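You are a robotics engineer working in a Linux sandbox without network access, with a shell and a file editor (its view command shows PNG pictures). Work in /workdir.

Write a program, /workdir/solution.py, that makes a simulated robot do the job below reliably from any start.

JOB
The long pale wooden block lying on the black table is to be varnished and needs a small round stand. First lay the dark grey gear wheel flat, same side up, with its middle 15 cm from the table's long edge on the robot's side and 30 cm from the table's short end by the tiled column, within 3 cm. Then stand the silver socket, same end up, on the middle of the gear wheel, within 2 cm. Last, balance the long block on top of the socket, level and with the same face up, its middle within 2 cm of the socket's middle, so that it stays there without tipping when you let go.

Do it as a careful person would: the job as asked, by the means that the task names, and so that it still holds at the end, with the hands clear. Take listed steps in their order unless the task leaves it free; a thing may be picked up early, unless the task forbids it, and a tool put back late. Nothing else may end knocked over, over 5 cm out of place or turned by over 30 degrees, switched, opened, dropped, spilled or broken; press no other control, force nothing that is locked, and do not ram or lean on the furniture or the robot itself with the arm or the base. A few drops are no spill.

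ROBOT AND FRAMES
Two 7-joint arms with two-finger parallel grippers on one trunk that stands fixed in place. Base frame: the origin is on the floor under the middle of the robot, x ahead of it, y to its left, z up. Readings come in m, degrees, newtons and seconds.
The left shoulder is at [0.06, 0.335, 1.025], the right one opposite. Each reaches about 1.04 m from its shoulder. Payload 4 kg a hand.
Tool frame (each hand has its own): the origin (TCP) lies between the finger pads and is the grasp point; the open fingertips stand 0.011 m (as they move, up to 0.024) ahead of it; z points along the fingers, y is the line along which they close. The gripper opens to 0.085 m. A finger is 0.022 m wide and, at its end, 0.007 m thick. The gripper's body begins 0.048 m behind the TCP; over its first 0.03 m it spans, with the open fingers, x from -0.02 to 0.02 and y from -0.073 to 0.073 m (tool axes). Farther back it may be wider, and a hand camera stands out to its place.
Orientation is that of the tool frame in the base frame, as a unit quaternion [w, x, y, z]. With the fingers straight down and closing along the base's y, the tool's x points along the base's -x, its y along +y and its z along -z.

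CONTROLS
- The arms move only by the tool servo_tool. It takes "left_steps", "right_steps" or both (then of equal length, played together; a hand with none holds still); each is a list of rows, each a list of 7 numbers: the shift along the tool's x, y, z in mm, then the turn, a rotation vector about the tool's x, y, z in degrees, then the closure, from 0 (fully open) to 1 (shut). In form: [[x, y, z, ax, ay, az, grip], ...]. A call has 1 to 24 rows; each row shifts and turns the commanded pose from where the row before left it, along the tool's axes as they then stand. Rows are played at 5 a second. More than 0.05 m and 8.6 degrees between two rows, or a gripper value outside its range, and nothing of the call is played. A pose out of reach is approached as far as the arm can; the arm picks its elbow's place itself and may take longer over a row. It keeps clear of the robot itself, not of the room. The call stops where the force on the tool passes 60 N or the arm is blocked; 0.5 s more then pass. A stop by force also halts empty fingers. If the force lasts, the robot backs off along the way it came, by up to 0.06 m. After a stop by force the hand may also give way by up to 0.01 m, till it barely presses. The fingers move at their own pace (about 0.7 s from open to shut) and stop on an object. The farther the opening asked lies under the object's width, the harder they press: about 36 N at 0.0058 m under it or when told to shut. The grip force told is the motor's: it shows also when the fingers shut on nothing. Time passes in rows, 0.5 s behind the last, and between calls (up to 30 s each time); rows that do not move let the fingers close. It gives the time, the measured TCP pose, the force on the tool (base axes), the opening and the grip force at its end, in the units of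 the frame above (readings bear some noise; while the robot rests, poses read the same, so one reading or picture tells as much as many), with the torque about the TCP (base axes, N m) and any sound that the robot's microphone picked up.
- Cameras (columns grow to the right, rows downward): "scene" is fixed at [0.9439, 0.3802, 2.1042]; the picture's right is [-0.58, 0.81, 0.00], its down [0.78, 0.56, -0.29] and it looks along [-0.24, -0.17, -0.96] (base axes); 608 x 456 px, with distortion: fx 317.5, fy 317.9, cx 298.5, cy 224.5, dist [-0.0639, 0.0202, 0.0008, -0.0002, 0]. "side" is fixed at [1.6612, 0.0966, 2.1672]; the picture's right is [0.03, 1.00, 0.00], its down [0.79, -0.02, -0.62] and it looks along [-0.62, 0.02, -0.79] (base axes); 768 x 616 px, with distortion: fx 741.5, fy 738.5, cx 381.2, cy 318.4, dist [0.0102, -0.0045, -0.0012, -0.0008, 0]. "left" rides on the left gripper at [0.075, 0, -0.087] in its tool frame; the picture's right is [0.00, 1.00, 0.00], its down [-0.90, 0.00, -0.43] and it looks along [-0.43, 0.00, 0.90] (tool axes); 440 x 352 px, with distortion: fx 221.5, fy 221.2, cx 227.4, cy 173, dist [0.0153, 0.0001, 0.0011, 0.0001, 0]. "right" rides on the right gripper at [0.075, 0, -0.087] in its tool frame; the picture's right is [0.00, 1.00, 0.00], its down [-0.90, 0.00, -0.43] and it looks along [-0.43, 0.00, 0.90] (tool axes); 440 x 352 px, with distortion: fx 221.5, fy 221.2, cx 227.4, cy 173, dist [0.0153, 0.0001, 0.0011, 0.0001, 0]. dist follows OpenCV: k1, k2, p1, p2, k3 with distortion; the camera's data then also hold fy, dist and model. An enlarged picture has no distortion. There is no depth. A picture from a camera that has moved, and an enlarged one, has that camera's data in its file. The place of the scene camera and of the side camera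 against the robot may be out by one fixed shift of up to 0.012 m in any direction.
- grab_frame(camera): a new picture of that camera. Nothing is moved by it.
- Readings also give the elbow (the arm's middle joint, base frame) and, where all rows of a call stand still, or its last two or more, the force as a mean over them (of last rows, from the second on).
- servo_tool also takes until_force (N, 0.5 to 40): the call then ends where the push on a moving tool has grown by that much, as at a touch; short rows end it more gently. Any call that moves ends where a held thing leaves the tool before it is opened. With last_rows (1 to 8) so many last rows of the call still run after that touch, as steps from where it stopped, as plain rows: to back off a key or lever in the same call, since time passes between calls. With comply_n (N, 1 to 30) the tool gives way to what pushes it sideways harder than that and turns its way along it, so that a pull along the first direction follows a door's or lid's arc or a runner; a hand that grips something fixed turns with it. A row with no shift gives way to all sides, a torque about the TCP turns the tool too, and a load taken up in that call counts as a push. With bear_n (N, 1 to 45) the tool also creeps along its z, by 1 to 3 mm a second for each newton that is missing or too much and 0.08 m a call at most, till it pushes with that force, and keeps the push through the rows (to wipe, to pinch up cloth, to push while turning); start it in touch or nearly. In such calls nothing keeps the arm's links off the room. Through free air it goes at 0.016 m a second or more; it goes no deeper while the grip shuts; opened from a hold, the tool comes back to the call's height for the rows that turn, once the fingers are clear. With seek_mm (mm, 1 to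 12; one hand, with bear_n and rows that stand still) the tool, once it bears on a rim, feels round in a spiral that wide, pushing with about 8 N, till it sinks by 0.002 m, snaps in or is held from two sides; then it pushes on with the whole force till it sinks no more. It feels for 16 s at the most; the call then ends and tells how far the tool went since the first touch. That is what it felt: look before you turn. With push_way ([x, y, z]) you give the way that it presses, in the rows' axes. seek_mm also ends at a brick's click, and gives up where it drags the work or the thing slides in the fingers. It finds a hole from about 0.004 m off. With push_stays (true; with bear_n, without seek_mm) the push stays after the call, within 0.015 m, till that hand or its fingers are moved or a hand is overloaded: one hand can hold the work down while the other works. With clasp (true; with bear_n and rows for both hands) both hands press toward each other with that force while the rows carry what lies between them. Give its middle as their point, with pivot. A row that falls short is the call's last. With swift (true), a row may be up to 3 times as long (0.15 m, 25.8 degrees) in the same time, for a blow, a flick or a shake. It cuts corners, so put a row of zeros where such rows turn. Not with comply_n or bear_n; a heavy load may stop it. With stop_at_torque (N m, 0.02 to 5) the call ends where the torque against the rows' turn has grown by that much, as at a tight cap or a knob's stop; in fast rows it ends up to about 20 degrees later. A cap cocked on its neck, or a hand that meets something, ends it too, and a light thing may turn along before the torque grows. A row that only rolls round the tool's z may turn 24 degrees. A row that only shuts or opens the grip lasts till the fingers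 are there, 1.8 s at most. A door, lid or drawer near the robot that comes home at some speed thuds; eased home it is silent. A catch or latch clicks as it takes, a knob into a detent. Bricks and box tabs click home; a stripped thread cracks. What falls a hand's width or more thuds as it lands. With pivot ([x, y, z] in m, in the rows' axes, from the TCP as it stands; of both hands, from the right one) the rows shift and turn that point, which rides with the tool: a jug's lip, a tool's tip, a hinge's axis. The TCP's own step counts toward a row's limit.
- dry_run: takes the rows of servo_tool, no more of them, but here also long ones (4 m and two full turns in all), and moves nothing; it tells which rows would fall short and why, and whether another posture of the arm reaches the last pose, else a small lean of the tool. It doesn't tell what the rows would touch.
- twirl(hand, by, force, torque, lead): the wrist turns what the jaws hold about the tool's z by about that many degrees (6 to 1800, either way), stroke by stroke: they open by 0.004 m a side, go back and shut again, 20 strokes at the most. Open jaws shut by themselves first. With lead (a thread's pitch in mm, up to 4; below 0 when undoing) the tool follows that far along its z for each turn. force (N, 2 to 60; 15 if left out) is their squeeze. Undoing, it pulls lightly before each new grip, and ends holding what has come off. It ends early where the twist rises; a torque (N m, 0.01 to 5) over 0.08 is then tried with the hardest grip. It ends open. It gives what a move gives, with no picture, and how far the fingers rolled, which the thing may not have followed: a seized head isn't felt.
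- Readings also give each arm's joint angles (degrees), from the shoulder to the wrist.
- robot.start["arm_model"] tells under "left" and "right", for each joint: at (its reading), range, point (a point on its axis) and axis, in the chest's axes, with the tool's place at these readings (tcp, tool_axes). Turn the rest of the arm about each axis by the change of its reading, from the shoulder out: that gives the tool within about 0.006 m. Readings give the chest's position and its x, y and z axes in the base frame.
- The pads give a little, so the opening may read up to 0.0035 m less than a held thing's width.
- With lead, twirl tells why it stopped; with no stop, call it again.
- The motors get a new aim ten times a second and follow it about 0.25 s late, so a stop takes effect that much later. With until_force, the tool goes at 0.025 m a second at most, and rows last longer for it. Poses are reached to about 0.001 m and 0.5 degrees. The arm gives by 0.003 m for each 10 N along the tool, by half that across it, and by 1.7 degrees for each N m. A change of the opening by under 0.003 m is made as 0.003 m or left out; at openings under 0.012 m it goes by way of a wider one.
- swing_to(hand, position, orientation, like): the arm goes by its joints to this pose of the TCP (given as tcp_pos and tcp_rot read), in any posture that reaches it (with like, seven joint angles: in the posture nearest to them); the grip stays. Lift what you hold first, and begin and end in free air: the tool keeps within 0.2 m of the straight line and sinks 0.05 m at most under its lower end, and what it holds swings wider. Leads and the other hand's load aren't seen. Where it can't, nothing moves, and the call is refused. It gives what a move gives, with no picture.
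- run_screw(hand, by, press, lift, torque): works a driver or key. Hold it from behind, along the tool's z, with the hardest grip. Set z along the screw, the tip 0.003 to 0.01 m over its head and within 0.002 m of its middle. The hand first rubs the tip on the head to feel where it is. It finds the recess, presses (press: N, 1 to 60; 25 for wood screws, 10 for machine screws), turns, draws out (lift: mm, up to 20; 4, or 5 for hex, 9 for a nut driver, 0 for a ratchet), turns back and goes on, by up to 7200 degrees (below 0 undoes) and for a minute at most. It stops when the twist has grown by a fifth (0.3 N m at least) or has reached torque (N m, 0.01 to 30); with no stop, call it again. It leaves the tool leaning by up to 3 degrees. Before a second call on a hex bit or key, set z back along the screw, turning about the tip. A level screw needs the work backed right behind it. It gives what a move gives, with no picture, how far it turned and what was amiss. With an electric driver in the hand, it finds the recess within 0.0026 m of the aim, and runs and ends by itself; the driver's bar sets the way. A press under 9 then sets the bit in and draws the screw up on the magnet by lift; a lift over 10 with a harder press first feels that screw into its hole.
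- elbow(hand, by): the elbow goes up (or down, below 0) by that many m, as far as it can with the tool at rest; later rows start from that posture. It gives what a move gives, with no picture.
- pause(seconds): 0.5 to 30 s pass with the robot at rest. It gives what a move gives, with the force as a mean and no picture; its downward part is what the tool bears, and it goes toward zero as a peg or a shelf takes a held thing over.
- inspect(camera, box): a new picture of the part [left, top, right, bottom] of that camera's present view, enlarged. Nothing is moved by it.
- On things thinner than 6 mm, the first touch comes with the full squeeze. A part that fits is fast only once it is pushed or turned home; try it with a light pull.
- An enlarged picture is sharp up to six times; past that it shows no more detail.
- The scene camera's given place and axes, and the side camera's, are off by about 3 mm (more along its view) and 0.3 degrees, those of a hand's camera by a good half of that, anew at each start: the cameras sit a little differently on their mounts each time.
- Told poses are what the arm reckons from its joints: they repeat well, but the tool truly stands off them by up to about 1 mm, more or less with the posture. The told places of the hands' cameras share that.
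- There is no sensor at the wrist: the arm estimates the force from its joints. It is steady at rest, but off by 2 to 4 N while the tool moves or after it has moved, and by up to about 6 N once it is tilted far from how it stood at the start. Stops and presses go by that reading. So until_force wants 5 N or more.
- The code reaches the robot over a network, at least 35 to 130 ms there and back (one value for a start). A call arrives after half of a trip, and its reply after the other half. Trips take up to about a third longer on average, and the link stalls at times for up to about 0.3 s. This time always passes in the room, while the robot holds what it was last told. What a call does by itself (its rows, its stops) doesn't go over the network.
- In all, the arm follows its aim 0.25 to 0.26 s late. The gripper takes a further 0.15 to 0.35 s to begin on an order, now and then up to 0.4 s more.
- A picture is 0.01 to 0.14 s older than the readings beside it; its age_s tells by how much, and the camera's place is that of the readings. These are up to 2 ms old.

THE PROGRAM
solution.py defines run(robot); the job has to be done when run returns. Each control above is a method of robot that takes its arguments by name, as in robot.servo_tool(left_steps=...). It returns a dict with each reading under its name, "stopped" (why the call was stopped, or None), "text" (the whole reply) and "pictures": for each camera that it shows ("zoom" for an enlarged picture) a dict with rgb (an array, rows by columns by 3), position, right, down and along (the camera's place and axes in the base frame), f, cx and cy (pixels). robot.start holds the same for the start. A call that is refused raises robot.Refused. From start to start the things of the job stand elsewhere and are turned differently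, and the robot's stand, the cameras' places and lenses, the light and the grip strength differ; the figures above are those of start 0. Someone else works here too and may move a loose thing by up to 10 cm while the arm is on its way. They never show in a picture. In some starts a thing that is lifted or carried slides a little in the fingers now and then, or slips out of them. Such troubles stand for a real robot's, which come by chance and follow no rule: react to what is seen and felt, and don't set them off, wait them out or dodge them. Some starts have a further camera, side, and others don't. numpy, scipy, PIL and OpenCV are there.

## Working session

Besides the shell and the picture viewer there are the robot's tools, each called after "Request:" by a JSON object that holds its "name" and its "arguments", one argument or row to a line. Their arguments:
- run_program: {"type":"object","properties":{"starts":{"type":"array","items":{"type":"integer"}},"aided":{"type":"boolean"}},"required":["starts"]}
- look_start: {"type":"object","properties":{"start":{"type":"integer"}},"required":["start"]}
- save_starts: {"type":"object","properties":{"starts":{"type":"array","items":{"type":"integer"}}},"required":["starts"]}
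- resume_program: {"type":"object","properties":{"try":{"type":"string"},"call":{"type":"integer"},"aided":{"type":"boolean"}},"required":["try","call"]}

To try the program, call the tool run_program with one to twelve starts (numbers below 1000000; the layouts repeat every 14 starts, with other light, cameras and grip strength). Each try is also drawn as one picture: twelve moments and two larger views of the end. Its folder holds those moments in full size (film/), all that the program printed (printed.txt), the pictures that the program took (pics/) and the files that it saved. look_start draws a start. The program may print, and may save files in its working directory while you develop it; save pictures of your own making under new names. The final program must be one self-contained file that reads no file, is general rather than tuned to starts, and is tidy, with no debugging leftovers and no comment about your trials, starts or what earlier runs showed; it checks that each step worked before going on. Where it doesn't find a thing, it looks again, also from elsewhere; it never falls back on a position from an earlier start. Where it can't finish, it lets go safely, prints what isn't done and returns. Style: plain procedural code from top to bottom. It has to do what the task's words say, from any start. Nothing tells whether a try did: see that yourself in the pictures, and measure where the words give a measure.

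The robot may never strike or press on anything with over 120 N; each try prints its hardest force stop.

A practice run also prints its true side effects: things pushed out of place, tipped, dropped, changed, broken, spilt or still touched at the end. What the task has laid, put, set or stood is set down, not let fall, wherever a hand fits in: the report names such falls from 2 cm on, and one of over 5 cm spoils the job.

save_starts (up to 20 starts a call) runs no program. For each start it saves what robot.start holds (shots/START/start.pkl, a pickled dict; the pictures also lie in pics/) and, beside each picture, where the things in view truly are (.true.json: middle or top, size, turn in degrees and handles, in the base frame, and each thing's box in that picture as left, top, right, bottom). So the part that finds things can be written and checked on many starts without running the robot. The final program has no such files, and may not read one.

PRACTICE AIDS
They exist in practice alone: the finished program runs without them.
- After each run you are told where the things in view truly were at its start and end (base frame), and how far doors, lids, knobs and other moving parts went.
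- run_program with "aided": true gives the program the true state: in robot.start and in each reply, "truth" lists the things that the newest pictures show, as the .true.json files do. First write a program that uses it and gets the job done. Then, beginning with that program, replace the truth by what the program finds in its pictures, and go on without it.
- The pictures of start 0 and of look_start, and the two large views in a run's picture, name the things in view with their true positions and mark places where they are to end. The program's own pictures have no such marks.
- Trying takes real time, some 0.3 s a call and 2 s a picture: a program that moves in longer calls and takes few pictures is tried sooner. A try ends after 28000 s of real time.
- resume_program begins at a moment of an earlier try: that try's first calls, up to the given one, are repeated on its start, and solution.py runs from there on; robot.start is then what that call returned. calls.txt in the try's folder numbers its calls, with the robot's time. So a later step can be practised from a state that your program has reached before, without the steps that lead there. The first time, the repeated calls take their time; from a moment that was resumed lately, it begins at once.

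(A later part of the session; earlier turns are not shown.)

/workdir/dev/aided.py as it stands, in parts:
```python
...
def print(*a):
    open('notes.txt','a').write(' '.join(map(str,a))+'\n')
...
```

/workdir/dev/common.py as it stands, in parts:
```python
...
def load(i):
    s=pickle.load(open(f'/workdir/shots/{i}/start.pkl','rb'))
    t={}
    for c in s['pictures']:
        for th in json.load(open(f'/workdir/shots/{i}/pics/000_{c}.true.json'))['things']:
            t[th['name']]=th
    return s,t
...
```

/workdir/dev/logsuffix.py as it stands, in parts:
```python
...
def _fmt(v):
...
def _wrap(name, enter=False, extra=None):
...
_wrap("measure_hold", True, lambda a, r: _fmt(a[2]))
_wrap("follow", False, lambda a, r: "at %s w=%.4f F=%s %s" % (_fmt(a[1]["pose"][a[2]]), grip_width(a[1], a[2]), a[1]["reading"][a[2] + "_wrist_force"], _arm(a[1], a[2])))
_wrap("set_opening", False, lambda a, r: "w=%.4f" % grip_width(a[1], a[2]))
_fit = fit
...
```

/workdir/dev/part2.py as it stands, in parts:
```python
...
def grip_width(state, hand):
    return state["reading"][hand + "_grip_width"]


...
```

```bash
cd /workdir && ls runs | tail -20 && grep -n -E "SLIP|left the tool|pick_up\(\) =|set_opening|follow|line_up|let_go" runs/014_start133/notes.txt | cut -c1-260 | sed -n 1,90p; cat dev/exp3.py; cat runs/015_start133/printed.txt | cut -c1-400
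```

```text
013_start117
013_start118
013_start119
013_start120
013_start121
013_start122
013_start123
014_start113
014_start122
014_start124
014_start125
014_start126
014_start127
014_start128
014_start129
014_start130
014_start131
014_start132
014_start133
015_start133
2:  11.0 - follow(left, [[0.3937 0.4 1.06 -180. 0.], [0.3937 0.4 1.06 0. 0.]], 0.0400) = None at [0.3935 0.4001 1.0599 0.0003 -0.3438] w=0.0851 F=[-0.1, -0.9, -0.6] J=[-45, 7, -38, 98, 5, 77, 7] psi=-6 lb=77 [0.0s]
3:  18.8 - follow(right, [[0.4 -0.335 1.06 180. -0.1146], [0.4 -0.335 1.06 0. 0.]], 0.0400) = None at [0.4003 -0.3346 1.0598 0.1141 0.229] w=0.0851 F=[-0.4, 0.8, -0.6] J=[-41, 8, -46, 98, 6, 76, -6] psi=8 lb=76 [0.0s]
4:  20.7 - follow(left, [[0.42 0.3 1.1 0. 0.]], 0.0400) = None at [0.4203 0.301 1.1001 0.3438 0.1146] w=0.0851 F=[1.7, 1.3, 1.1] J=[-34, 10, -46, 88, 8, 84, -13] psi=-11 lb=84 [0.0s]
5:  25.0 - follow(left, [[0.3937 0.4 1.06 0. 0.]], 0.0400) = None at [0.3938 0.4008 1.0606 -0.3435 0.1139] w=0.0851 F=[-0.3, 0.1, 0.8] J=[-24, 5, -13, 98, 1, 76, 11] psi=-2 lb=76 [0.0s]
7:  26.6 - follow(right, [[0.42 -0.18 1.1 0. 0.]], 0.0400) = None at [0.4201 -0.18 1.0997 0.2287 0.1137] w=0.0851 F=[0.3, -1.6, 2.2] J=[-16, 17, -52, 84, 14, 86, -36] psi=18 lb=85 [0.0s]
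8:  30.5 - follow(right, [[0.4 -0.335 1.06 0. 0.]], 0.0400) = None at [0.3985 -0.3355 1.0603 -0.3438 -0.0003] w=0.0851 F=[-1.0, 0.6, 0.4] J=[-9, 5, -8, 99, 1, 76, 0] psi=1 lb=76 [0.0s]
15:  32.8   - follow(right, [[0.3985 -0.3355 1.0603 -0.3438 -0.0003], [0.5309 -0.2885 1.028 0. 10.], [0.5309 -0.2885 1.028 0. 10.]], 0.0350) = None at [0.5318 -0.2871 1.0282 0.0937 10.2] w=0.0851 F=[-0.6, 0.5, 0.3] J=[-2, 17, -10, 91, 5, 62, -10] psi=4 lb=62 [
20:  33.7   - follow(right, [[0.5318 -0.2871 1.0282 0.0937 10.2]]) = None at [0.5317 -0.2872 1.0283 0.1039 10.2] w=0.0851 F=[-0.7, 0.5, 0.3] J=[-2, 17, -10, 91, 5, 62, -10] psi=4 lb=62 [0.0s]
21:  35.2   - follow(right, [[0.4 -0.335 1.06 0. 0.]], 0.0400) = None at [0.3995 -0.3353 1.0595 0.1151 0.1151] w=0.0851 F=[2.6, -0.6, -0.4] J=[-9, 5, -8, 99, 0, 76, 1] psi=1 lb=76 [0.0s]
36:  39.4   - follow(right, [[0.3995 -0.3353 1.0595 0.1151 0.1151], [0.6139 -0.3343 0.98 -20. 15.], [0.6139 -0.3343 0.9164 -20. 15.]], 0.0350) = None at [0.6144 -0.3344 0.9165 -20. 14.7] w=0.0851 F=[0.1, 1.0, 0.8] J=[2, 31, -2, 92, 10, 44, -29] psi=1 lb=44 [0.
44:  41.3     - follow(right, [[0.6246 -0.3399 0.8681 -20. 15.]], 0.0150) = None at [0.6243 -0.3398 0.8674 -20. 15.1] w=0.0851 F=[0.0, 0.1, 0.6] J=[2, 36, 0, 94, 10, 37, -30] psi=1 lb=37 [0.0s]
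48:  44.0     - follow(right, [[0.6372 -0.3443 0.8198 -20. 15.]], 0.0050) = None at [0.6379 -0.3449 0.8196 -20.1 15.1] w=0.0851 F=[-0.8, 0.8, 0.9] J=[1, 42, 0, 93, 10, 31, -29] psi=1 lb=31 [0.0s]
52:  45.8     - set_opening(right, 0.0000) = None w=0.0799 [0.0s]
54:  45.8 < pick_up() = plan(right gear goal=True open=0.085 grasp=[0.6367 -0.3444 0.8198 -20. 15.] place=[0.6402 -0.1264 0.8198 10. 15.] cost=3.9 off=[-0.0022 0. 0.0064])  [0.9s]
57:  45.8       (call 30 stopped: stopped in row 5 (right hand): the held thing left the tool; the commanded pose is now the measured one | )
58:  48.2     - follow(right, route13 [0.6377 -0.345 0.8398 -20.1 15.1]..[0.6402 -0.1264 0.8398 10. 15.] zmax 0.840 zmin 0.840, 0.0210) = stopped in row 5 (right hand): the held thing left the tool at [0.6411 -0.2863 0.8513 -11.7 16.] w=0.0132 F=[0.3, -1.8, 4.
60:  48.2   > let_go(right)
61:  49.0     - set_opening(right, 0.0000) = None w=0.0000 [0.0s]
62:  50.4     - follow(right, [[0.6253 -0.2789 0.9089 -11.3 15.9]], 0.0150) = None at [0.6234 -0.2809 0.9039 -11.4 15.4] w=0.0000 F=[-0.5, 0.1, 0.6] J=[6, 33, -3, 91, 10, 42, -26] psi=2 lb=41 [0.0s]
63:  52.1     - set_opening(right, 0.0850) = None w=0.0851 [0.0s]
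64:  52.1   < let_go() = None  [0.0s]
67:  53.3   - follow(right, [[0.624 -0.2812 0.98 -11.4 15.4]]) = None at [0.6232 -0.2815 0.9809 -11.5 15.5] w=0.0851 F=[0.1, -0.2, 1.6] J=[5, 28, -4, 84, 9, 54, -24] psi=3 lb=53 [0.0s]
68:  55.5   - follow(right, [[0.4 -0.335 1.06 0. 0.]], 0.0400) = None at [0.3999 -0.3356 1.0593 -0.3433 0.2285] w=0.0851 F=[-0.3, 2.0, 0.4] J=[-7, 5, -6, 99, 0, 76, 0] psi=1 lb=76 [0.0s]
84:  59.3   - follow(right, [[0.3999 -0.3356 1.0593 -0.3433 0.2285], [0.6604 -0.2891 0.98 0. 0.], [0.6604 -0.2891 0.9174 0. 0.]], 0.0350) = None at [0.6604 -0.2875 0.9165 0.2292 -0.1146] w=0.0851 F=[-3.1, -1.3, 1.8] J=[2, 46, -5, 61, 4, 73, -6] psi=5 lb=73 [0.
92:  61.4     - follow(right, [[0.6589 -0.2899 0.8674 0. 0.]], 0.0150) = None at [0.6585 -0.2901 0.8668 0.2292 -0.1146] w=0.0851 F=[0.3, 0.2, 2.1] J=[1, 48, -6, 66, 5, 66, -7] psi=6 lb=66 [0.0s]
96:  64.1     - follow(right, [[0.659 -0.2894 0.8174 0. 0.]], 0.0050) = None at [0.6594 -0.2893 0.8179 -0.3438 -0.1146] w=0.0851 F=[0.6, 1.1, 0.2] J=[1, 52, -6, 68, 5, 60, -8] psi=6 lb=60 [0.0s]
100:  65.9     - set_opening(right, 0.0000) = None w=0.0799 [0.0s]
102:  65.9 < pick_up() = plan(right gear goal=True open=0.085 grasp=[0.6589 -0.2899 0.8174 0. 0.] place=[0.6398 -0.1264 0.8174 20. 0.] cost=2.8 off=[0. 0. 0.0044])  [1.0s]
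105:  65.9       (call 48 stopped: stopped in row 5 (right hand): the held thing left the tool; the commanded pose is now the measured one | )
106:  68.2     - follow(right, route11 [0.6596 -0.2893 0.8374 -0.3437 -0.1142]..[0.6398 -0.1264 0.8374 20. 0.] zmax 0.837 zmin 0.837, 0.0210) = stopped in row 5 (right hand): the held thing left the tool at [0.6522 -0.246 0.8502 5.7 0.6636] w=0.0000 F=[-0.2, 3
108:  68.2   > let_go(right)
109:  68.9     - set_opening(right, 0.0000) = None w=0.0000 [0.0s]
110:  68.9       (call 50 stopped: stopped in row 3 (right hand): the held thing left the tool; the commanded pose is now the measured one | )
111:  69.9     - follow(right, [[0.6515 -0.2461 0.9102 5.7 0.6693]], 0.0150) = stopped in row 3 (right hand): the held thing left the tool at [0.6497 -0.2483 0.8745 5.2 0.3331] w=0.0000 F=[1.1, 0.0, 0.7] J=[4, 47, -7, 67, 6, 66, -6] psi=6 lb=66 [0.0s]
112:  71.7     - set_opening(right, 0.0850) = None w=0.0851 [0.0s]
113:  71.7   < let_go() = None  [0.0s]
116:  73.0   - follow(right, [[0.6499 -0.2483 0.98 5.2 0.3331]]) = None at [0.6495 -0.248 0.9805 5.2 0.4476] w=0.0851 F=[1.8, -1.4, -0.3] J=[5, 42, -7, 56, 5, 81, -6] psi=6 lb=81 [0.0s]
117:  75.2   - follow(right, [[0.4 -0.335 1.06 0. 0.]], 0.0400) = None at [0.4003 -0.3358 1.0601 0.1144 -0.1144] w=0.0851 F=[1.2, 1.6, 2.3] J=[-7, 5, -6, 99, 0, 76, 1] psi=1 lb=76 [0.0s]
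133:  79.3   - follow(right, [[0.4003 -0.3358 1.0601 0.1144 -0.1144], [0.6658 -0.2561 0.98 10. 0.], [0.6658 -0.2561 0.9174 10. 0.]], 0.0350) = None at [0.6661 -0.256 0.9175 9.8 0.] w=0.0851 F=[0.0, 1.9, 1.9] J=[4, 47, -7, 58, 5, 75, 0] psi=7 lb=74 [0.0s]
141:  81.3     - follow(right, [[0.6643 -0.2566 0.8674 10. 0.]], 0.0150) = None at [0.6643 -0.2568 0.8672 10.3 -0.1141] w=0.0851 F=[0.0, -0.3, 0.4] J=[4, 50, -7, 63, 6, 67, 0] psi=6 lb=67 [0.0s]
145:  84.0     - follow(right, [[0.6643 -0.2563 0.8174 10. 0.]], 0.0050) = None at [0.6642 -0.2569 0.8169 9.8 -0.1142] w=0.0851 F=[1.0, 0.3, 2.2] J=[4, 53, -6, 66, 6, 61, -1] psi=6 lb=61 [0.0s]
149:  85.8     - set_opening(right, 0.0000) = None w=0.0792 [0.0s]
151:  85.8 < pick_up() = plan(right gear goal=True open=0.085 grasp=[0.6643 -0.2566 0.8174 10. 0.] place=[0.6398 -0.1264 0.8174 20. 0.] cost=2.6 off=[0. 0. 0.0044])  [1.0s]
154:  85.8       (call 66 stopped: stopped in row 4 (right hand): the held thing left the tool; the commanded pose is now the measured one | )
155:  88.0     - follow(right, route9 [0.6643 -0.2564 0.8374 9.8 -0.1142]..[0.6398 -0.1264 0.8374 20. 0.] zmax 0.837 zmin 0.837, 0.0210) = stopped in row 4 (right hand): the held thing left the tool at [0.6592 -0.2092 0.8505 13.6 0.5554] w=0.0020 F=[-1.5, 3.9,
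157:  88.0   > let_go(right)
158:  88.8     - set_opening(right, 0.0000) = None w=0.0000 [0.0s]
159:  88.8       (call 68 stopped: stopped in row 3 (right hand): the held thing left the tool; the commanded pose is now the measured one | )
160:  89.7     - follow(right, [[0.6595 -0.2118 0.9101 13.4 0.6427]], 0.0150) = stopped in row 3 (right hand): the held thing left the tool at [0.658 -0.2127 0.8777 13.4 0.415] w=0.0000 F=[-1.7, -1.9, -1.0] J=[8, 49, -7, 63, 6, 68, -2] psi=6 lb=68 [0.0s]
161:  91.3     - set_opening(right, 0.0850) = None w=0.0851 [0.0s]
162:  91.3   < let_go() = None  [0.0s]
165:  92.7   - follow(right, [[0.658 -0.2125 0.98 13.4 0.3012]]) = None at [0.6574 -0.2126 0.9799 13.4 0.5691] w=0.0851 F=[0.0, 2.3, -0.4] J=[8, 44, -7, 52, 5, 83, 0] psi=7 lb=83 [0.0s]
166:  95.0   - follow(right, [[0.4 -0.335 1.06 0. 0.]], 0.0400) = None at [0.3997 -0.3346 1.0613 -0.115 -0.2294] w=0.0851 F=[0.7, -0.6, 1.7] J=[-5, 5, -4, 99, 0, 77, 1] psi=1 lb=77 [0.0s]
182:  99.1   - follow(right, [[0.3997 -0.3346 1.0613 -0.115 -0.2294], [0.6623 -0.2246 0.98 10. 0.], [0.6623 -0.2246 0.9174 10. 0.]], 0.0350) = None at [0.6631 -0.2246 0.9172 10.1 -0.0202] w=0.0851 F=[0.4, -0.1, 2.1] J=[7, 48, -6, 58, 5, 75, -2] psi=6 lb=75 [0.
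190: 101.1     - follow(right, [[0.6605 -0.2247 0.8674 10. 0.]], 0.0150) = None at [0.6608 -0.225 0.8668 10.1 -0.0202] w=0.0851 F=[3.4, 1.3, 2.0] J=[7, 50, -6, 63, 5, 67, -3] psi=6 lb=67 [0.0s]
194: 103.8     - follow(right, [[0.6607 -0.2249 0.8174 10. 0.]], 0.0050) = None at [0.6604 -0.2251 0.818 10.1 0.2485] w=0.0851 F=[0.4, 0.8, 1.2] J=[7, 53, -6, 66, 5, 61, -3] psi=6 lb=61 [0.0s]
198: 105.6     - set_opening(right, 0.0000) = None w=0.0792 [0.0s]
200: 105.6 < pick_up() = plan(right gear goal=True open=0.085 grasp=[0.6605 -0.2247 0.8174 10. 0.] place=[0.6398 -0.1264 0.8174 20. 0.] cost=2.5 off=[0. 0. 0.0044])  [1.0s]
203: 105.6       (call 84 stopped: stopped in row 7 (right hand): the held thing left the tool; the commanded pose is now the measured one | )
204: 108.7     - follow(right, route7 [0.6605 -0.2251 0.8374 9.8 0.2479]..[0.6398 -0.1264 0.8374 20. 0.] zmax 0.837 zmin 0.837, 0.0210) = stopped in row 7 (right hand): the held thing left the tool at [0.6407 -0.1206 0.8504 20.5 0.4103] w=0.0026 F=[-2.9, 4.0, 
206: 108.7   > let_go(right)
207: 109.5     - set_opening(right, 0.0000) = None w=0.0000 [0.0s]
208: 109.5       (call 86 stopped: stopped in row 3 (right hand): the held thing left the tool; the commanded pose is now the measured one | )
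209: 110.4     - follow(right, [[0.6429 -0.1245 0.91 20. 0.1658]], 0.0150) = stopped in row 3 (right hand): the held thing left the tool at [0.6411 -0.1258 0.8752 20. -0.1327] w=0.0000 F=[2.4, 0.0, 0.0] J=[16, 50, -8, 60, 6, 70, -3] psi=7 lb=70 [0.0s]
210: 112.2     - set_opening(right, 0.0850) = None w=0.0848 [0.0s]
211: 112.2   < let_go() = None  [0.0s]
214: 113.6   - follow(right, [[0.6412 -0.1258 0.98 20. -0.2456]]) = None at [0.6406 -0.1251 0.9799 20. -0.2456] w=0.0848 F=[1.3, 0.7, 0.6] J=[16, 46, -8, 49, 6, 85, -2] psi=7 lb=86 [0.0s]
215: 116.0   - follow(right, [[0.4 -0.335 1.06 0. 0.]], 0.0400) = None at [0.3996 -0.336 1.0597 0.2309 0.5736] w=0.0848 F=[-0.2, 2.6, 0.6] J=[-3, 4, -2, 100, 0, 76, 2] psi=0 lb=76 [0.0s]
231: 120.4   - follow(right, [[0.3996 -0.336 1.0597 0.2309 0.5736], [0.6488 -0.1395 0.98 20. 0.], [0.6488 -0.1395 0.9174 20. 0.]], 0.0350) = None at [0.6497 -0.1412 0.9155 19.6 -0.7168] w=0.0848 F=[0.2, -0.3, 3.0] J=[15, 49, -7, 55, 6, 77, -1] psi=7 lb=77 [0.0
237: 120.4 < pick_up() = None  [0.6s]
239: 121.8   - follow(right, [[0.6497 -0.1412 0.98 19.6 -0.7168]]) = None at [0.6485 -0.1415 0.9792 19.6 -0.6973] w=0.0848 F=[-0.7, 1.7, 1.6] J=[15, 47, -7, 47, 5, 87, -1] psi=7 lb=87 [0.0s]
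240: 124.3   - follow(right, [[0.4 -0.335 1.06 0. 0.]], 0.0400) = None at [0.4007 -0.3356 1.0588 0.344 0.2295] w=0.0848 F=[0.0, 0.9, 1.4] J=[-3, 5, -2, 99, 0, 76, 2] psi=0 lb=76 [0.0s]
254: 128.8   - follow(right, [[0.4007 -0.3356 1.0588 0.344 0.2295], [0.7544 -0.1451 0.98 20. 20.], [0.7544 -0.1451 0.9245 20. 20.]], 0.0350) = None at [0.7561 -0.1465 0.9257 20. 20.1] w=0.0680 F=[-1.9, 1.1, 2.2] J=[10, 48, -8, 58, 4, 53, 4] psi=7 lb=53 [0.0s]
262: 130.7     - follow(right, [[0.7668 -0.1392 0.8775 20. 20.]], 0.0150) = None at [0.7653 -0.1385 0.8764 20. 20.] w=0.0680 F=[1.1, -0.9, 0.1] J=[11, 53, -7, 59, 5, 49, 3] psi=7 lb=49 [0.0s]
267: 133.5     - follow(right, [[0.7836 -0.1329 0.8305 20. 20.]], 0.0050) = None at [0.7838 -0.1341 0.8305 20.1 19.7] w=0.0680 F=[-1.3, 1.9, 2.0] J=[12, 58, -6, 55, 5, 47, 3] psi=7 lb=47 [0.0s]
272: 135.6     - set_opening(right, 0.0000) = None w=0.0383 [0.0s]
274: 135.6 < pick_up() = plan(right socket goal=True open=0.068 grasp=[0.7828 -0.1333 0.8305 20. 20.] place=[0.6438 -0.1407 0.8565 20. 20.] cost=3.5 off=[-0.0013 0. 0.0117])  [0.9s]
276: 135.6   > line_up(plan(right socket goal=True open=0.068 grasp=[0.7828 -0.1333 0.8305 20. 20.] place=[0.6438 -0.1407 0.8565 20. 20.] cost=3.5 off=[-0.0013 0. 0.0117]))
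277: 139.7     - follow(right, route13 [0.7842 -0.1339 0.8505 20.1 19.7]..[0.6208 -0.2235 0.8765 20. 20.] zmax 0.876 zmin 0.850, 0.0210) = None at [0.6203 -0.2238 0.8766 20.1 20.] w=0.0383 F=[1.2, 0.9, -1.0] J=[2, 34, -10, 98, 4, 29, 8] psi=7 lb=29 [0.0s]
292: 139.7   < line_up() = True  [0.5s]
294: 142.4     - follow(right, route7 [0.6203 -0.2238 0.8766 20.1 20.]..[0.6437 -0.14 0.8765 20. 20.] zmax 0.877 zmin 0.876, 0.0210) = None at [0.6443 -0.1396 0.8752 19.5 20.3] w=0.0383 F=[0.2, -0.5, -1.9] J=[14, 38, -5, 90, 5, 32, -2] psi=4 lb=32 [0.0s]
296: 146.3     - follow(right, [[0.6437 -0.14 0.8415 20. 20.]], 0.0015) = hand): the force on the tool changed by as much as was asked at [0.6443 -0.1399 0.8557 20. 19.9] w=0.0383 F=[0.2, 0.0, 1.3] J=[14, 40, -6, 90, 5, 30, -2] psi=5 lb=30 [0.0s]
298: 147.7   - set_opening(right, 0.0680) = None w=0.0677 [0.0s]
299: 150.3   - follow(right, [[0.6277 -0.1458 0.9035 20. 20.], [0.6116 -0.1517 0.9505 20. 20.]], 0.0120) = None at [0.6114 -0.1517 0.9508 20. 20.] w=0.0680 F=[-1.5, 0.4, 0.5] J=[12, 29, -7, 91, 4, 41, -1] psi=5 lb=41 [0.0s]
307: 151.2   - follow(right, [[0.6114 -0.1517 0.98 20. 20.]]) = None at [0.6103 -0.1518 0.9801 20.1 20.2] w=0.0680 F=[1.0, 1.4, 1.6] J=[13, 27, -7, 88, 4, 45, -1] psi=4 lb=45 [0.0s]
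308: 154.2   - follow(right, [[0.4 -0.335 1.06 0. 0.]], 0.0400) = None at [0.4014 -0.3343 1.0603 -0.2292 -0.2292] w=0.0851 F=[3.2, 1.9, 1.2] J=[0, 5, 1, 99, 0, 76, 1] psi=0 lb=77 [0.0s]
322: 159.4   - follow(left, [[0.3938 0.4008 1.0606 -0.3435 0.1139], [0.6675 0.1443 1.0138 -92.4 20.], [0.6675 0.1443 1.0138 -92.4 20.]], 0.0350) = None at [0.6675 0.1441 1.0137 -92.4 20.] w=0.0851 F=[-0.4, -0.2, -0.5] J=[-4, 50, -34, 45, 6, 85, 74] psi=-29 lb=
329: 162.0     - follow(left, [[0.6629 0.1218 0.913 -91.8 20.]], 0.0150) = None at [0.663 0.1212 0.9131 -91.9 20.] w=0.0851 F=[2.0, -1.1, 1.3] J=[-4, 53, -33, 58, 7, 68, 73] psi=-28 lb=68 [0.0s]
333: 165.9     - follow(left, [[0.6621 0.0944 0.8378 -91.8 20.]], 0.0050) = None at [0.6614 0.0942 0.8371 -91.9 20.] w=0.0851 F=[0.4, -0.8, 1.0] J=[-1, 58, -32, 63, 8, 59, 72] psi=-28 lb=59 [0.0s]
340: 168.1     - set_opening(left, 0.0000) = None w=0.0601 [0.0s]


def _run(robot):
    def show(tag,r): print(tag, r['time_s'], r['right_tcp_pos'], 'w',r['right_grip_width'],'gf',r['right_grasp_force'],'F',r['right_wrist_force'],r['stopped'])
    show('start',robot.start)
    show('lift',robot.servo_tool(right_steps=[[0,0,-10,0,0,0,1]]*2))
    for k in range(3): show('pause',robot.pause(seconds=1.0)); robot.grab_frame(camera='right')
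    for k in range(6): show('move',robot.servo_tool(right_steps=[[0,-10,0,0,0,0,1]]*2)); robot.grab_frame(camera='right')
start 65.9 [0.6596, -0.2895, 0.8184] w 0.0799 gf 19.3 F [1.3, 1.7, 0.2] None
lift 67.3 [0.6599, -0.2897, 0.838] w 0.0686 gf 1.7 F [-0.1, -0.4, -0.4] stopped in row 2 (right hand): the held thing left the tool; the commanded pose is now the measured one
pause 68.9 [0.6632, -0.287, 0.8502] w 0.0 gf 16.3 F [-0.3, 1.8, 15.0] None
pause 70.7 [0.6632, -0.287, 0.8502] w 0.0 gf 16.5 F [-0.3, 1.9, 15.1] None
pause 72.3 [0.6632, -0.287, 0.8502] w 0.0 gf 16.5 F [-0.3, 1.8, 15.0] None
move 73.4 [0.6633, -0.287, 0.8504] w 0.0 gf 16.5 F [-0.9, -0.1, 0.8] stopped in row 1 (right hand): the held thing left the tool; the commanded pose is now the measured one
move 74.5 [0.6631, -0.2669, 0.8492] w 0.0 gf 16.1 F [-0.5, -0.7, 0.8] None
move 75.6 [0.6633, -0.2466, 0.8496] w 0.0 gf 16.5 F [0.1, -0.4, 3.1] None
move 76.6 [0.6636, -0.227, 0.8497] w 0.0 gf 16.1 F [-0.2, -0.1, 1.4] None
move 77.7 [0.6638, -0.2068, 0.8507] w 0.0 gf 16.1 F [0.0, 0.5, -0.1] None
move 78.8 [0.663, -0.1866, 0.8503] w 0.0 gf 16.5 F [-0.3, -1.3, 2.9] None
```

```bash
cd /workdir && ls runs/014_start133 | head -20; sed -n 25,32p runs/014_start133/calls.txt | cut -c1-400; cat runs/014_start133/printed.txt | tail -20 | cut -c1-400; grep -l "grasp_force\|gf " runs/*/printed.txt | head -30
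```

```text
calls.txt
film
film.png
ls_133.pkl
ls_140.pkl
notes.txt
pics
printed.txt
solution.py
25 41.3 s servo_tool
26 41.4 s grab_frame
27 44.0 s servo_tool
28 44.1 s grab_frame
29 45.8 s servo_tool
30 48.2 s servo_tool
31 49.0 s servo_tool
32 50.4 s servo_tool
Done: the gear wheel laid at its place
Done: the socket stood on the gear wheel
Done: the long block balanced on the socket
runs/002_start1/printed.txt
runs/015_start133/printed.txt
```

```bash
cd /workdir && python3 dev/chk.py 013; python3 dev/chk.py 014; python3 - <<'E'
import pickle
s=pickle.load(open('shots/3/start.pkl','rb'))
print([k for k in s])
print(s['text'][:3000] if 'text' in s else '')
E
```

```text
013_start112 29.9 close_in!|39.5 close_in!|right gear |left socket |right block 
013_start113 32.5 close_in!|right gear |46.1 REACH|46.1 set_down!|47.5 REACH|47.5 set_down!|53.7 REACH|62.8 REACH|64.4 REACH|66.0 REACH|67.6 REACH|69.3 REACH|70.9 REACH|72.5 REACH|74.2 REACH|74.2 pick_up!|81.5 REACH|83.1 REACH|84.7 REACH|86.3 REACH|87.9 REACH|89.6 REACH|91.2 REACH|92.8 REACH|92.8 pick_up!|100.2 REACH|101.8 REACH|103.4 REACH|105.1 REACH|106.7 REACH|108.3 REACH|110.0 REACH|111.6 REACH|111.6 pick_up!|118.9 REACH|120.5 REACH|122.1 REACH|123.7 REACH|125.4 REACH|127.0 REACH|128.6 REACH|130.2 REACH|130.2 pick_up!|137.6 REACH|139.3 REACH|141.1 REACH|142.7 REACH|144.4 REACH|146.0 REACH|147.7 REACH|149.3 REACH|149.3 pick_up!|156.7 REACH|158.3 REACH|160.0 REACH|161.6 REACH|163.2 REACH|164.9 REACH|166.5 REACH|168.3 REACH|168.3 pick_up!|175.5 REACH|177.1 REACH|178.7 REACH|180.3 REACH|181.9 REACH|183.5 REACH|185.1 REACH|186.7 REACH|186.7 pick_up!|193.8 REACH|195.5 REACH|197.1 REACH|198.7 REACH|200.3 REACH|202.0 REACH|203.6 REACH|205.3 REACH|205.3 pick_up!|212.7 REACH|214.3 REACH|215.9 REACH|217.5 REACH|219.2 REACH|220.8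 REACH|222.4 REACH|224.1 REACH|224.1 pick_up!|231.6 REACH|233.5 REACH|235.1 REACH|236.9 REACH|238.6 REACH|240.2 REACH|241.9 REACH|243.5 REACH|243.5 pick_up!|251.2 REACH|252.8 REACH|254.5 REACH|256.1 REACH|257.8 REACH|259.4 REACH|261.1 REACH|262.7 REACH|262.7 pick_up!|271.4 REACH|273.1 REACH|274.7 REACH|277.1 REACH|278.8 REACH|280.4 REACH|282.0 REACH|283.6 REACH|283.6 pick_up!|291.0 REACH|292.6 REACH|294.3 REACH|295.9 REACH|297.6 REACH|299.2 REACH|300.8 REACH|302.5 REACH|302.5 pick_up!|310.4 REACH|312.8 REACH|314.4 REACH|316.0 REACH|317.7 REACH|319.3 REACH|320.9 REACH|322.6 REACH|322.6 pick_up!|331.3 REACH|332.9 REACH|334.6 REACH|336.2 REACH|337.9 REACH|339.5 REACH|341.1 REACH|342.7 REACH|342.7 pick_up!|350.8 REACH|352.6 REACH|354.3 REACH|355.9 REACH|357.6 REACH|359.2 REACH|360.9 REACH|362.5 REACH|362.5 pick_up!|370.6 REACH|372.4 REACH|374.0 REACH|375.6 REACH|377.3 REACH|379.6 REACH|381.3 REACH|382.9 REACH|382.9 pick_up!|390.2 REACH|391.8 REACH|393.5 REACH|395.1 REACH|396.7 REACH|398.3 REACH|399.9 REACH|401.5 REACH|401.5 pick_up!|408.9 REACH|410.5 REACH|412.1 REACH|413.8 REACH|415.4 REACH|417.0 REACH|418.5 REACH|420.1 REACH|420.1 pick_up!
013_start114 right gear |left socket |right block 
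013_start115 right gear |left socket |left block |90.8 SLIP|94.6 line_up!|left block 
013_start116 right gear |left socket |right block 
013_start117 right gear |right socket |60.1 SLIP|64.2 line_up!|80.8 close_in!|87.5 close_in!|94.4 close_in!|101.1 close_in!|101.1 pick_up!|left socket |right block 
013_start118 left gear |35.3 SLIP|38.1 set_down!|right gear |right socket |116.7 close_in!|left block 
013_start119 31.0 close_in!|right gear |right socket |left block 
013_start120 right gear |60.6 close_in!|left socket |right block |119.6 SLIP|122.7 line_up!|right block 
013_start121 right gear |left socket |left block 
013_start122 right gear |34.8 SLIP|38.1 set_down!|right gear |67.0 REACH|right socket |101.6 REACH|101.6 lost!|101.6 pick_up!|109.4 REACH|109.4 lost!|109.4 pick_up!|117.2 REACH|117.2 lost!|117.2 pick_up!|125.2 REACH|125.2 lost!|125.2 pick_up!|133.0 REACH|133.0 lost!|133.0 pick_up!|140.9 REACH|140.9 lost!|140.9 pick_up!|148.7 REACH|148.7 lost!|148.7 pick_up!|156.7 REACH|156.7 lost!|156.7 pick_up!|164.7 REACH|164.7 lost!|164.7 pick_up!|172.6 REACH|172.6 lost!|172.6 pick_up!|180.4 REACH|180.4 lost!|180.4 pick_up!|188.3 REACH|188.3 lost!|188.3 pick_up!|196.1 REACH|196.1 lost!|196.1 pick_up!|203.9 REACH|203.9 lost!|203.9 pick_up!|211.9 REACH|211.9 lost!|211.9 pick_up!|219.7 REACH|219.7 lost!|219.7 pick_up!|227.5 REACH|227.5 lost!|227.5 pick_up!
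013_start123 30.1 close_in!|right gear |right socket |left block 
014_start113 right gear |right socket |left block 
014_start122 right gear |50.5 SLIP|54.0 set_down!|right gear |right socket |right block |141.9 SLIP|144.2 line_up!|right block 
014_start124 right gear |left socket |left block |117.0 line_up!|137.2 pick_up!|left block 
014_start125 right gear |left socket |right block 
014_start126 37.0 close_in!|right gear |left socket |right block 
014_start127 right gear |right socket |left block 
014_start128 43.9 close_in!|right gear |73.5 pick_up!|82.2 pick_up!|91.1 pick_up!|101.2 pick_up!|110.6 pick_up!|120.1 pick_up!|129.5 pick_up!|139.0 pick_up!|148.4 pick_up!|158.7 pick_up!|168.2 pick_up!|176.9 pick_up!|185.9 pick_up!|194.5 pick_up!|203.2 pick_up!|211.9 pick_up!|220.7 pick_up!|229.3 pick_up!|238.1 pick_up!
014_start129 36.3 close_in!|right gear |left socket |left block 
014_start130 47.2 close_in!|right gear |left socket |right block 
014_start131 right gear |39.9 SLIP|42.6 set_down!|right gear |84.3 close_in!|left socket |right block 
014_start132 left gear |right socket |left block 
014_start133 right gear |45.8 SLIP|48.2 set_down!|right gear |65.9 SLIP|68.2 set_down!|68.9 SLIP|right gear |85.8 SLIP|88.0 set_down!|88.8 SLIP|right gear |105.6 SLIP|108.7 set_down!|109.5 SLIP|120.4 pick_up!|right socket |left block |186.3 lost!|191.6 search|195.8 pick_up!
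['stopped', 'text', 'time_s', 'left_tcp_pos', 'left_tcp_rot', 'left_wrist_force', 'left_torque', 'left_grip_width', 'left_grasp_force', 'left_joint angles', 'left_elbow', 'right_tcp_pos', 'right_tcp_rot', 'right_wrist_force', 'right_torque', 'right_grip_width', 'right_grasp_force', 'right_joint angles', 'right_elbow', 'chest position', 'chest axes', 'pictures', 'arm_model']
time_s: 0.0
left_tcp_pos: [0.4163, 0.1952, 1.1151]
left_tcp_rot: [-0.001, 0.0, 1.0, 0.001]
left_wrist_force: [0.0, 0.0, 0.0]
left_torque: [0.0, 0.0, 0.0]
left_grip_width: 0.0851
left_grasp_force: 0.0
left_joint angles: [-9.2, 12.3, -38.0, 82.6, 7.6, 87.8, 151.5]
left_elbow: [0.1441, 0.3499, 1.4371]
right_tcp_pos: [0.4349, -0.148, 1.0631]
right_tcp_rot: [0.0, -0.001, 1.0, 0.0]
right_wrist_force: [0.0, 0.0, 0.0]
right_torque: [0.0, 0.0, 0.0]
right_grip_width: 0.0851
right_grasp_force: 0.0
right_joint angles: [-3.1, 19.3, -40.6, 84.8, 12.6, 80.5, 142.1]
right_elbow: [0.1951, -0.344, 1.423]
chest position: [-0.0001, -0.0, 1.0249]
chest axes: [[1.0, 0.0, 0.0], [0.0, 1.0, 0.0], [0.0, 0.0, 1.0]]
```

```bash
cd /workdir && cat > dev/exp4.py <<'E'


def _run(robot):
    def show(tag,r): print(tag, r['time_s'], r['right_tcp_pos'], 'w',r['right_grip_width'],'gf',r['right_grasp_force'],'F',r['right_wrist_force'],r['stopped'])
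    show('start',robot.start)
    for k in range(12):
        show('lift',robot.servo_tool(right_steps=[[0,0,-0.7,0,0,0,1]]*2))
    robot.grab_frame(camera='right')
    r=robot.servo_tool(left_steps=[[0,0,0,0,0,0,1]]); print('left', r['left_grasp_force'], r['left_grip_width'])
    r=robot.pause(seconds=1.0); print('left', r['left_grasp_force'], r['left_grip_width']); show('p',r)
E
python3 - <<'E'
s=open('/workdir/dev/logsuffix.py').read()
s=s.replace('''_wrap("set_opening", False, lambda a, r: "w=%.4f" % grip_width(a[1], a[2]))''','''_wrap("set_opening", False, lambda a, r: "w=%.4f gf=%.1f" % (grip_width(a[1], a[2]), a[1]["reading"][a[2] + "_grasp_force"]))''')
s=s.replace('''"at %s w=%.4f F=%s %s" % (_fmt(a[1]["pose"][a[2]]), grip_width(a[1], a[2]),''','''"at %s w=%.4f gf=%.1f F=%s %s" % (_fmt(a[1]["pose"][a[2]]), grip_width(a[1], a[2]), a[1]["reading"][a[2] + "_grasp_force"],''')
open('/workdir/dev/logsuffix.py','w').write(s)
E
cat dev/part1.py dev/part2.py > dev/core.py; cat dev/core.py dev/logsuffix.py dev/exp4.py > solution.py
```

```text
(no output)
```

Request:
{"name": "resume_program", "arguments": {
  "try": "014_start133",
  "call": 47
}}

```text
start 133: the program ran to its end; ended at 81 s after 15 calls; force stops 0; side effects: gear wheel x5 is still touched; picture: runs/016_start133/film.png
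truly, at the start (base frame, m): gear wheel middle [0.635, -0.345, 0.811], turned 55.0 degrees; far black table top top [0.748, 0.165, 0.8], turned 0.0 degrees; socket middle [0.785, -0.134, 0.819], turned 76.0 degrees; wooden block middle [0.662, 0.099, 0.825], turned 88.0 degrees
truly, at the end (base frame, m): gear wheel middle [0.657, -0.29, 0.826], turned 29.0 degrees; far black table top top [0.748, 0.165, 0.8], turned 0.0 degrees; socket middle [0.785, -0.134, 0.819], turned 76.0 degrees; wooden block middle [0.662, 0.099, 0.825], turned 88.0 degrees
start 65.9 [0.6596, -0.2895, 0.8184] w 0.0799 gf 19.3 F [1.3, 1.7, 0.2] None
lift 66.9 [0.6595, -0.2895, 0.8184] w 0.0799 gf 19.7 F [0.6, 1.3, -0.7] None
lift 67.9 [0.6592, -0.2896, 0.8184] w 0.0799 gf 20.3 F [-0.5, 1.6, -4.3] None
lift 69.0 [0.6597, -0.2887, 0.8203] w 0.0799 gf 19.6 F [-0.2, 0.3, -4.6] None
lift 70.0 [0.6596, -0.289, 0.8224] w 0.0799 gf 20.0 F [-0.1, 0.2, -2.9] None
lift 71.0 [0.6594, -0.2891, 0.8235] w 0.0799 gf 20.1 F [0.7, 0.2, -3.8] None
lift 72.0 [0.6596, -0.2889, 0.8253] w 0.0799 gf 19.3 F [-0.3, 0.1, -4.7] None
lift 73.0 [0.6597, -0.2893, 0.8269] w 0.0799 gf 19.8 F [0.4, 0.2, -4.0] None
lift 73.9 [0.6594, -0.2893, 0.8282] w 0.0799 gf 19.4 F [0.9, 0.4, -5.7] None
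lift 74.9 [0.6595, -0.2894, 0.8285] w 0.0799 gf 19.9 F [0.7, 0.9, -5.6] None
lift 75.9 [0.6592, -0.2895, 0.8305] w 0.0799 gf 19.6 F [1.0, 1.8, -4.7] None
lift 77.0 [0.6599, -0.2887, 0.832] w 0.0799 gf 19.4 F [0.0, 1.4, -4.5] None
lift 78.0 [0.6597, -0.2887, 0.8338] w 0.0799 gf 19.9 F [-0.9, 2.1, -4.7] None
left 15.3 0.0
left 15.1 0.0
p 81.2 [0.6596, -0.2887, 0.8336] w 0.0799 gf 20.0 F [-0.9, 2.1, -4.5] None
```

```bash
cd /workdir && cat > dev/exp4.py <<'E'


def _run(robot):
    def show(tag,r): print(tag, r['time_s'], r['right_tcp_pos'], 'w',r['right_grip_width'],'gf',r['right_grasp_force'],'F',r['right_wrist_force'],r['stopped'])
    show('start',robot.start)
    show('lift',robot.servo_tool(right_steps=[[0,0,-2,0,0,0,1]]*10))
    robot.grab_frame(camera='right')
    show('p',robot.pause(seconds=1.0))
    for k in range(3):
        show('move',robot.servo_tool(right_steps=[[0,-20,0,0,0,0,1]]*3))
        robot.grab_frame(camera='right')
E
cat dev/core.py dev/logsuffix.py dev/exp4.py > solution.py
```

```text
(no output)
```

Request:
{"name": "resume_program", "arguments": {
  "try": "014_start133",
  "call": 47
}}

```text
start 133: the program ran to its end; ended at 74 s after 9 calls; force stops 0; side effects: gear wheel x5 is still touched; picture: runs/017_start133/film.png
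truly, at the start (base frame, m): gear wheel middle [0.635, -0.345, 0.811], turned 55.0 degrees; far black table top top [0.748, 0.165, 0.8], turned 0.0 degrees; socket middle [0.785, -0.134, 0.819], turned 76.0 degrees; wooden block middle [0.662, 0.099, 0.825], turned 88.0 degrees
truly, at the end (base frame, m): gear wheel middle [0.659, -0.111, 0.83], turned 29.0 degrees; far black table top top [0.748, 0.165, 0.8], turned 0.0 degrees; socket middle [0.785, -0.134, 0.819], turned 76.0 degrees; wooden block middle [0.662, 0.099, 0.825], turned 88.0 degrees; sanding block middle [0.88, 0.16, 0.817], turned 90.0 degrees
start 65.9 [0.6596, -0.2895, 0.8184] w 0.0799 gf 19.3 F [1.3, 1.7, 0.2] None
lift 68.5 [0.6599, -0.2895, 0.8378] w 0.0799 gf 20.0 F [0.7, 1.7, -5.0] None
p 70.2 [0.6597, -0.2895, 0.8376] w 0.0799 gf 19.9 F [0.7, 1.5, -4.9] None
move 71.4 [0.6597, -0.2296, 0.8372] w 0.0799 gf 19.2 F [-0.9, -0.6, -3.7] None
move 72.7 [0.6603, -0.1692, 0.8377] w 0.0799 gf 20.0 F [0.2, -1.1, -5.1] None
move 73.9 [0.6607, -0.1093, 0.8372] w 0.0799 gf 20.4 F [-0.4, 0.0, -3.9] None
```

```bash
cd /workdir && awk '$1+0>=176 && $1+0<=200' runs/014_start133/notes.txt | cut -c1-250; for r in 013_start115 013_start117 013_start118 013_start120 013_start122 014_start122 014_start131; do echo $r; grep -A1 "left the tool.*|" runs/$r/notes.txt | grep follow | cut -c1-250; done
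```

```text
 176.6     - follow(left, route9 [0.69 -0.0354 0.9211 -50.1 20.1]..[0.6598 -0.1611 0.9401 -50. 15.] zmax 0.940 zmin 0.921, 0.0210) = None at [0.66 -0.1605 0.9414 -50. 14.9] w=0.0601 F=[0.7, 0.8, -3.4] J=[37, 67, -10, 14, 6, 84, 11] psi=-16 lb=87 [0.0
 176.6       (call 144 stopped: stopped in row 15 (left hand): the force on the tool changed by as much as was asked; the commanded pose now lies on the row's line, as far along as the tool got | )
 180.2     - follow(left, [[0.6598 -0.1611 0.9051 -50. 15.]], 0.0015) = hand): the force on the tool changed by as much as was asked at [0.66 -0.1595 0.9244 -50. 14.9] w=0.0601 F=[0.8, -0.9, 1.0] J=[36, 66, -10, 20, 6, 80, 10] psi=-14 lb=81 [0.0s]
 180.2   < set_down() = True  [0.3s]
 182.3   - set_opening(left, 0.0850) = None w=0.0851 [0.0s]
 186.3   - follow(left, [[0.6515 -0.1512 0.9684 -50. 15.], [0.5871 -0.0971 1.0992 -50. 15.]], 0.0120) = None at [0.5877 -0.0979 1.1 -50. 15.4] w=0.0851 F=[0.6, -0.5, 0.4] J=[34, 45, -11, 32, 6, 88, 9] psi=-11 lb=89 [0.0s]
 186.3   > look_again(block)
 186.3       (call 147 grab_frame {'camera': 'left'})
 186.3     - find_block([0.6463 -0.1432 0.8942], 0.1400) = None  [0.2s]
 186.3   < look_again() = False  [0.2s]
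 186.3 < deliver() = None  [1.0s]
 186.3 > survey()
 187.3   - follow(left, [[0.5877 -0.0979 1.1 -50. 15.4]]) = None at [0.5876 -0.098 1.0994 -50. 15.3] w=0.0851 F=[0.7, -0.1, 0.8] J=[34, 45, -11, 32, 6, 88, 9] psi=-12 lb=89 [0.0s]
 191.6   - follow(left, [[0.3937 0.4 1.06 0. 0.]], 0.0400) = None at [0.3931 0.3994 1.0627 0. 0.] w=0.0851 F=[0.6, -0.3, 0.1] J=[-4, 4, 9, 99, -1, 77, 13] psi=1 lb=77 [0.0s]
 191.6   - ease_posture(left) = None  [0.0s]
 191.6     (call 150 grab_frame {'camera': 'scene'})
 191.6   - find_block([0.7536 0.1681 0.8], 0.5500) = block([0.624 -0.1586 0.825] hd 131.2 up [0. 0. 1.] match=0.88 outline=0.85 details=0.47)  [0.2s]
 191.6 < survey() = None sander([0.8836 0.1581 0.8175] hd 88.0 up [0. 0. 1.] match=0.95); gear([0.6463 -0.139 0.813] hd 9.1 up [0. 0. 1.] match=0.67 outline=1.00 details=0.99 measured=1.00); socket([0.6462 -0.1448 0.845] hd 0.0 up [0. 0. 1.] match=0.
 191.6 > pick_up(block)
 191.6   - choose_plan(block) = None  [0.2s]
 191.6   > search_with_hands(block, [[0.624 -0.1586 0.825]])
 195.8     - follow(right, [[0.4014 -0.3343 1.0603 -0.2292 -0.2292], [0.656 -0.1586 1.053 0. 10.], [0.656 -0.1586 1.053 0. 10.]], 0.0350) = None at [0.655 -0.1588 1.0538 -0.1042 10.] w=0.0851 F=[1.4, 1.2, 1.1] J=[17, 37, -2, 53, 4, 80, -18] psi=3 lb=
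 195.8       (call 152 grab_frame {'camera': 'right'})
 195.8     - find_block([0.624 -0.1586 0.825], 0.1900) = block([0.6469 -0.142 0.889] hd 130.2 up [0. 0. 1.] match=0.84 outline=0.96 details=0.55)  [0.2s]
 195.8   < search_with_hands() = True  [0.2s]
 195.8 < pick_up() = None  [0.5s]
 195.8 > survey()
 196.9   - follow(right, [[0.655 -0.1588 1.0538 -0.1042 10.]]) = None at [0.655 -0.1588 1.0534 -0.1142 10.] w=0.0851 F=[1.3, 1.3, 1.2] J=[17, 37, -2, 53, 4, 80, -18] psi=3 lb=80 [0.0s]
 199.1   - follow(right, [[0.4 -0.335 1.06 0. 0.]], 0.0400) = None at [0.3995 -0.3361 1.0608 0.2287 0.4581] w=0.0851 F=[-1.4, 0.9, 2.2] J=[-1, 4, 1, 99, 0, 76, 1] psi=0 lb=76 [0.0s]
 199.1   - ease_posture(right) = None  [0.0s]
 199.1     (call 155 grab_frame {'camera': 'scene'})
 199.1     fit block([0.6464 -0.1428 0.889] hd 130.5 up [0. 0. 1.] match=0.84 outline=0.90 details=0.82 measured=1.00)
 199.1   - confirm(block([0.6469 -0.142 0.889] hd 130.2 up [0. 0. 1.] match=0.84 outline=0.96 details=0.55 measured=1.00), 0.0150) = block([0.6464 -0.1428 0.889] hd 130.5 up [0. 0. 1.] match=0.84 outline=0.90 details=0.82 measured=1.00)  [0.0s]
 199.1 < survey() = None sander([0.8836 0.1581 0.8175] hd 88.0 up [0. 0. 1.] match=0.95); gear([0.6463 -0.139 0.813] hd 9.1 up [0. 0. 1.] match=0.67 outline=1.00 details=0.99 measured=1.00); socket([0.6462 -0.1448 0.845] hd 0.0 up [0. 0. 1.] match=0.
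013_start115
  94.6     - follow(left, route13 [0.6612 0.1681 0.8581 -92.4 25.]..[0.7106 -0.0201 0.9221 -40. 25.] zmax 0.922 zmin 0.858, 0.0210) = stopped in row 16 (left hand): the held thing left the tool at [0.7075 -0.0051 0.9212 -43.8 25.] w=0.0200 F=[-0.7, -
013_start117
  64.2     - follow(right, route15 [0.867 -0.0374 0.8502 19.8 35.3]..[0.65 0.0011 0.8763 -10. 35.] zmax 0.876 zmin 0.850, 0.0210) = stopped in row 16 (right hand): the held thing left the tool at [0.65 0.0022 0.8762 -10. 35.] w=0.0000 F=[-0.9, -1.3, 
013_start118
  38.1     - follow(left, route9 [0.7505 0.0014 0.8403 -30.1 19.9]..[0.6409 -0.0764 0.8403 -30. 20.] zmax 0.840 zmin 0.840, 0.0210) = stopped in row 7 (left hand): the held thing left the tool at [0.6726 -0.0546 0.8489 -29.8 20.8] w=0.0000 F=[0.6, -0
013_start120
 122.7     - follow(right, route13 [0.5418 0.1055 0.8566 88. 4.8]..[0.5262 -0.0508 0.9201 50. 5.] zmax 0.920 zmin 0.857, 0.0210) = stopped in row 10 (right hand): the held thing left the tool at [0.58 0.0106 0.8764 65.6 5.2] w=0.0087 F=[-2.1, -1.1, 0
013_start122
  38.1     - follow(right, route20 [0.9395 -0.3152 0.8243 -0.1863 40.1]..[0.6367 -0.1286 0.8413 -30. 40.] zmax 0.841 zmin 0.824, 0.0210) = stopped in row 10 (right hand): the held thing left the tool at [0.8246 -0.2326 0.8419 -11.7 39.9] w=0.0000 F=[
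014_start122
  54.0     - follow(right, route20 [0.9399 -0.315 0.8243 -0.0392 40.]..[0.637 -0.1293 0.8413 -30. 40.] zmax 0.841 zmin 0.824, 0.0210) = stopped in row 12 (right hand): the held thing left the tool at [0.7952 -0.2104 0.8414 -15. 40.1] w=0.0288 F=[-1.7
 144.2     - follow(right, route11 [0.5282 0.0333 0.8552 87.6 -0.0034]..[0.5283 -0.1008 0.9192 50. 0.] zmax 0.919 zmin 0.855, 0.0210) = stopped in row 7 (right hand): the held thing left the tool at [0.5852 -0.0307 0.8811 69.4 0.3117] w=0.0132 F=[0.0
014_start131
  42.6     - follow(right, route5 [0.7017 -0.0091 0.8398 29.6 15.3]..[0.6884 -0.0762 0.8398 20. 15.] zmax 0.840 zmin 0.840, 0.0210) = stopped in row 5 (right hand): the held thing left the tool at [0.691 -0.075 0.8519 20. 15.8] w=0.0000 F=[-1.4, -2.3
```

```bash
cd /workdir && ls runs/014_start133/pics | tail -12; cat dev/common.py; cat dev/ed.py
```

```text
162_scene.json
162_scene.png
163_zoom.json
163_zoom.png
169_left.json
169_left.png
172_scene.json
172_scene.png
174_right.json
174_right.png
177_scene.json
177_scene.png
import pickle,cv2,numpy as np,json
def load(i):
    s=pickle.load(open(f'/workdir/shots/{i}/start.pkl','rb'))
    t={}
    for c in s['pictures']:
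        for th in json.load(open(f'/workdir/shots/{i}/pics/000_{c}.true.json'))['things']:
            t[th['name']]=th
    return s,t
def project(p,P):
    P=np.asarray(P,float); d=P-np.asarray(p['position'])
    z=d@np.asarray(p['along']); x=d@np.asarray(p['right'])/z; y=d@np.asarray(p['down'])/z
    if p.get('dist') is not None:
        k1,k2,p1,p2,k3=p['dist']; r2=x*x+y*y; g=1+r2*(k1+r2*(k2+r2*k3))
        x,y=x*g+2*p1*x*y+p2*(r2+2*x*x), y*g+p1*(r2+2*y*y)+2*p2*x*y
    return np.stack([p['f']*x+p['cx'],p.get('fy',p['f'])*y+p['cy']],-1)
def ortho(p,x0,x1,y0,y1,z,res):
    xs=np.arange(x0,x1,res); ys=np.arange(y0,y1,res)
    X,Y=np.meshgrid(xs,ys,indexing='ij')
    uv=project(p,np.stack([X,Y,X*0+z],-1)).astype(np.float32)
    return cv2.remap(p['rgb'],uv[...,0],uv[...,1],cv2.INTER_CUBIC)
def loadpic(f):
    p=json.load(open(f[:-4]+'.json'))
    p={k:(np.array(v) if isinstance(v,list) else v) for k,v in p.items()}
    p['rgb']=cv2.imread(f)[:,:,::-1].copy()
    return p
def tile(ims,cols,name):
    h=max(i.shape[0] for i in ims); w=max(i.shape[1] for i in ims)
    ims=[np.pad(i if i.ndim==3 else cv2.cvtColor(i,cv2.COLOR_GRAY2BGR),((0,h-i.shape[0]),(0,w-i.shape[1]),(0,0))) for i in ims]
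    while len(ims)%cols: ims.append(ims[0]*0)
    cv2.imwrite(name,np.vstack([np.hstack(ims[k:k+cols]) for k in range(0,len(ims),cols)]))
import glob
NAMES={'gear wheel':'gear','socket':'socket','wooden block':'block','sanding block':'sander'}
def runpics(R):
    fs=sorted(f for f in glob.glob(R+'/pics/*.png') if '/000_' not in f); L=json.load(open(R+'/log.json'))
    for f,e in zip(fs,L):
        e['file']=f; e['T']={NAMES.get(t['name'],'table'):t for t in e['truth']}
    return L
RUNS=[f'/workdir/runs/004_start{i}' for i in (0,1,2,3,5,6,7,8,9,10,11,12)]
def sub(s,a,b,n=1):
    assert s.count(a)==n,(a,s.count(a))
    return s.replace(a,b)
class edit:
    def __init__(self,f): self.f='/workdir/dev/'+f; self.s=open(self.f).read()
    def __call__(self,a,b,n=1): self.s=sub(self.s,a,b,n); return self
    def between(self,a,b,new):
        i=self.s.index(a); j=self.s.index(b,i); self.s=self.s[:i]+new+self.s[j:]; return self
    def save(self): open(self.f,'w').write(self.s)
```

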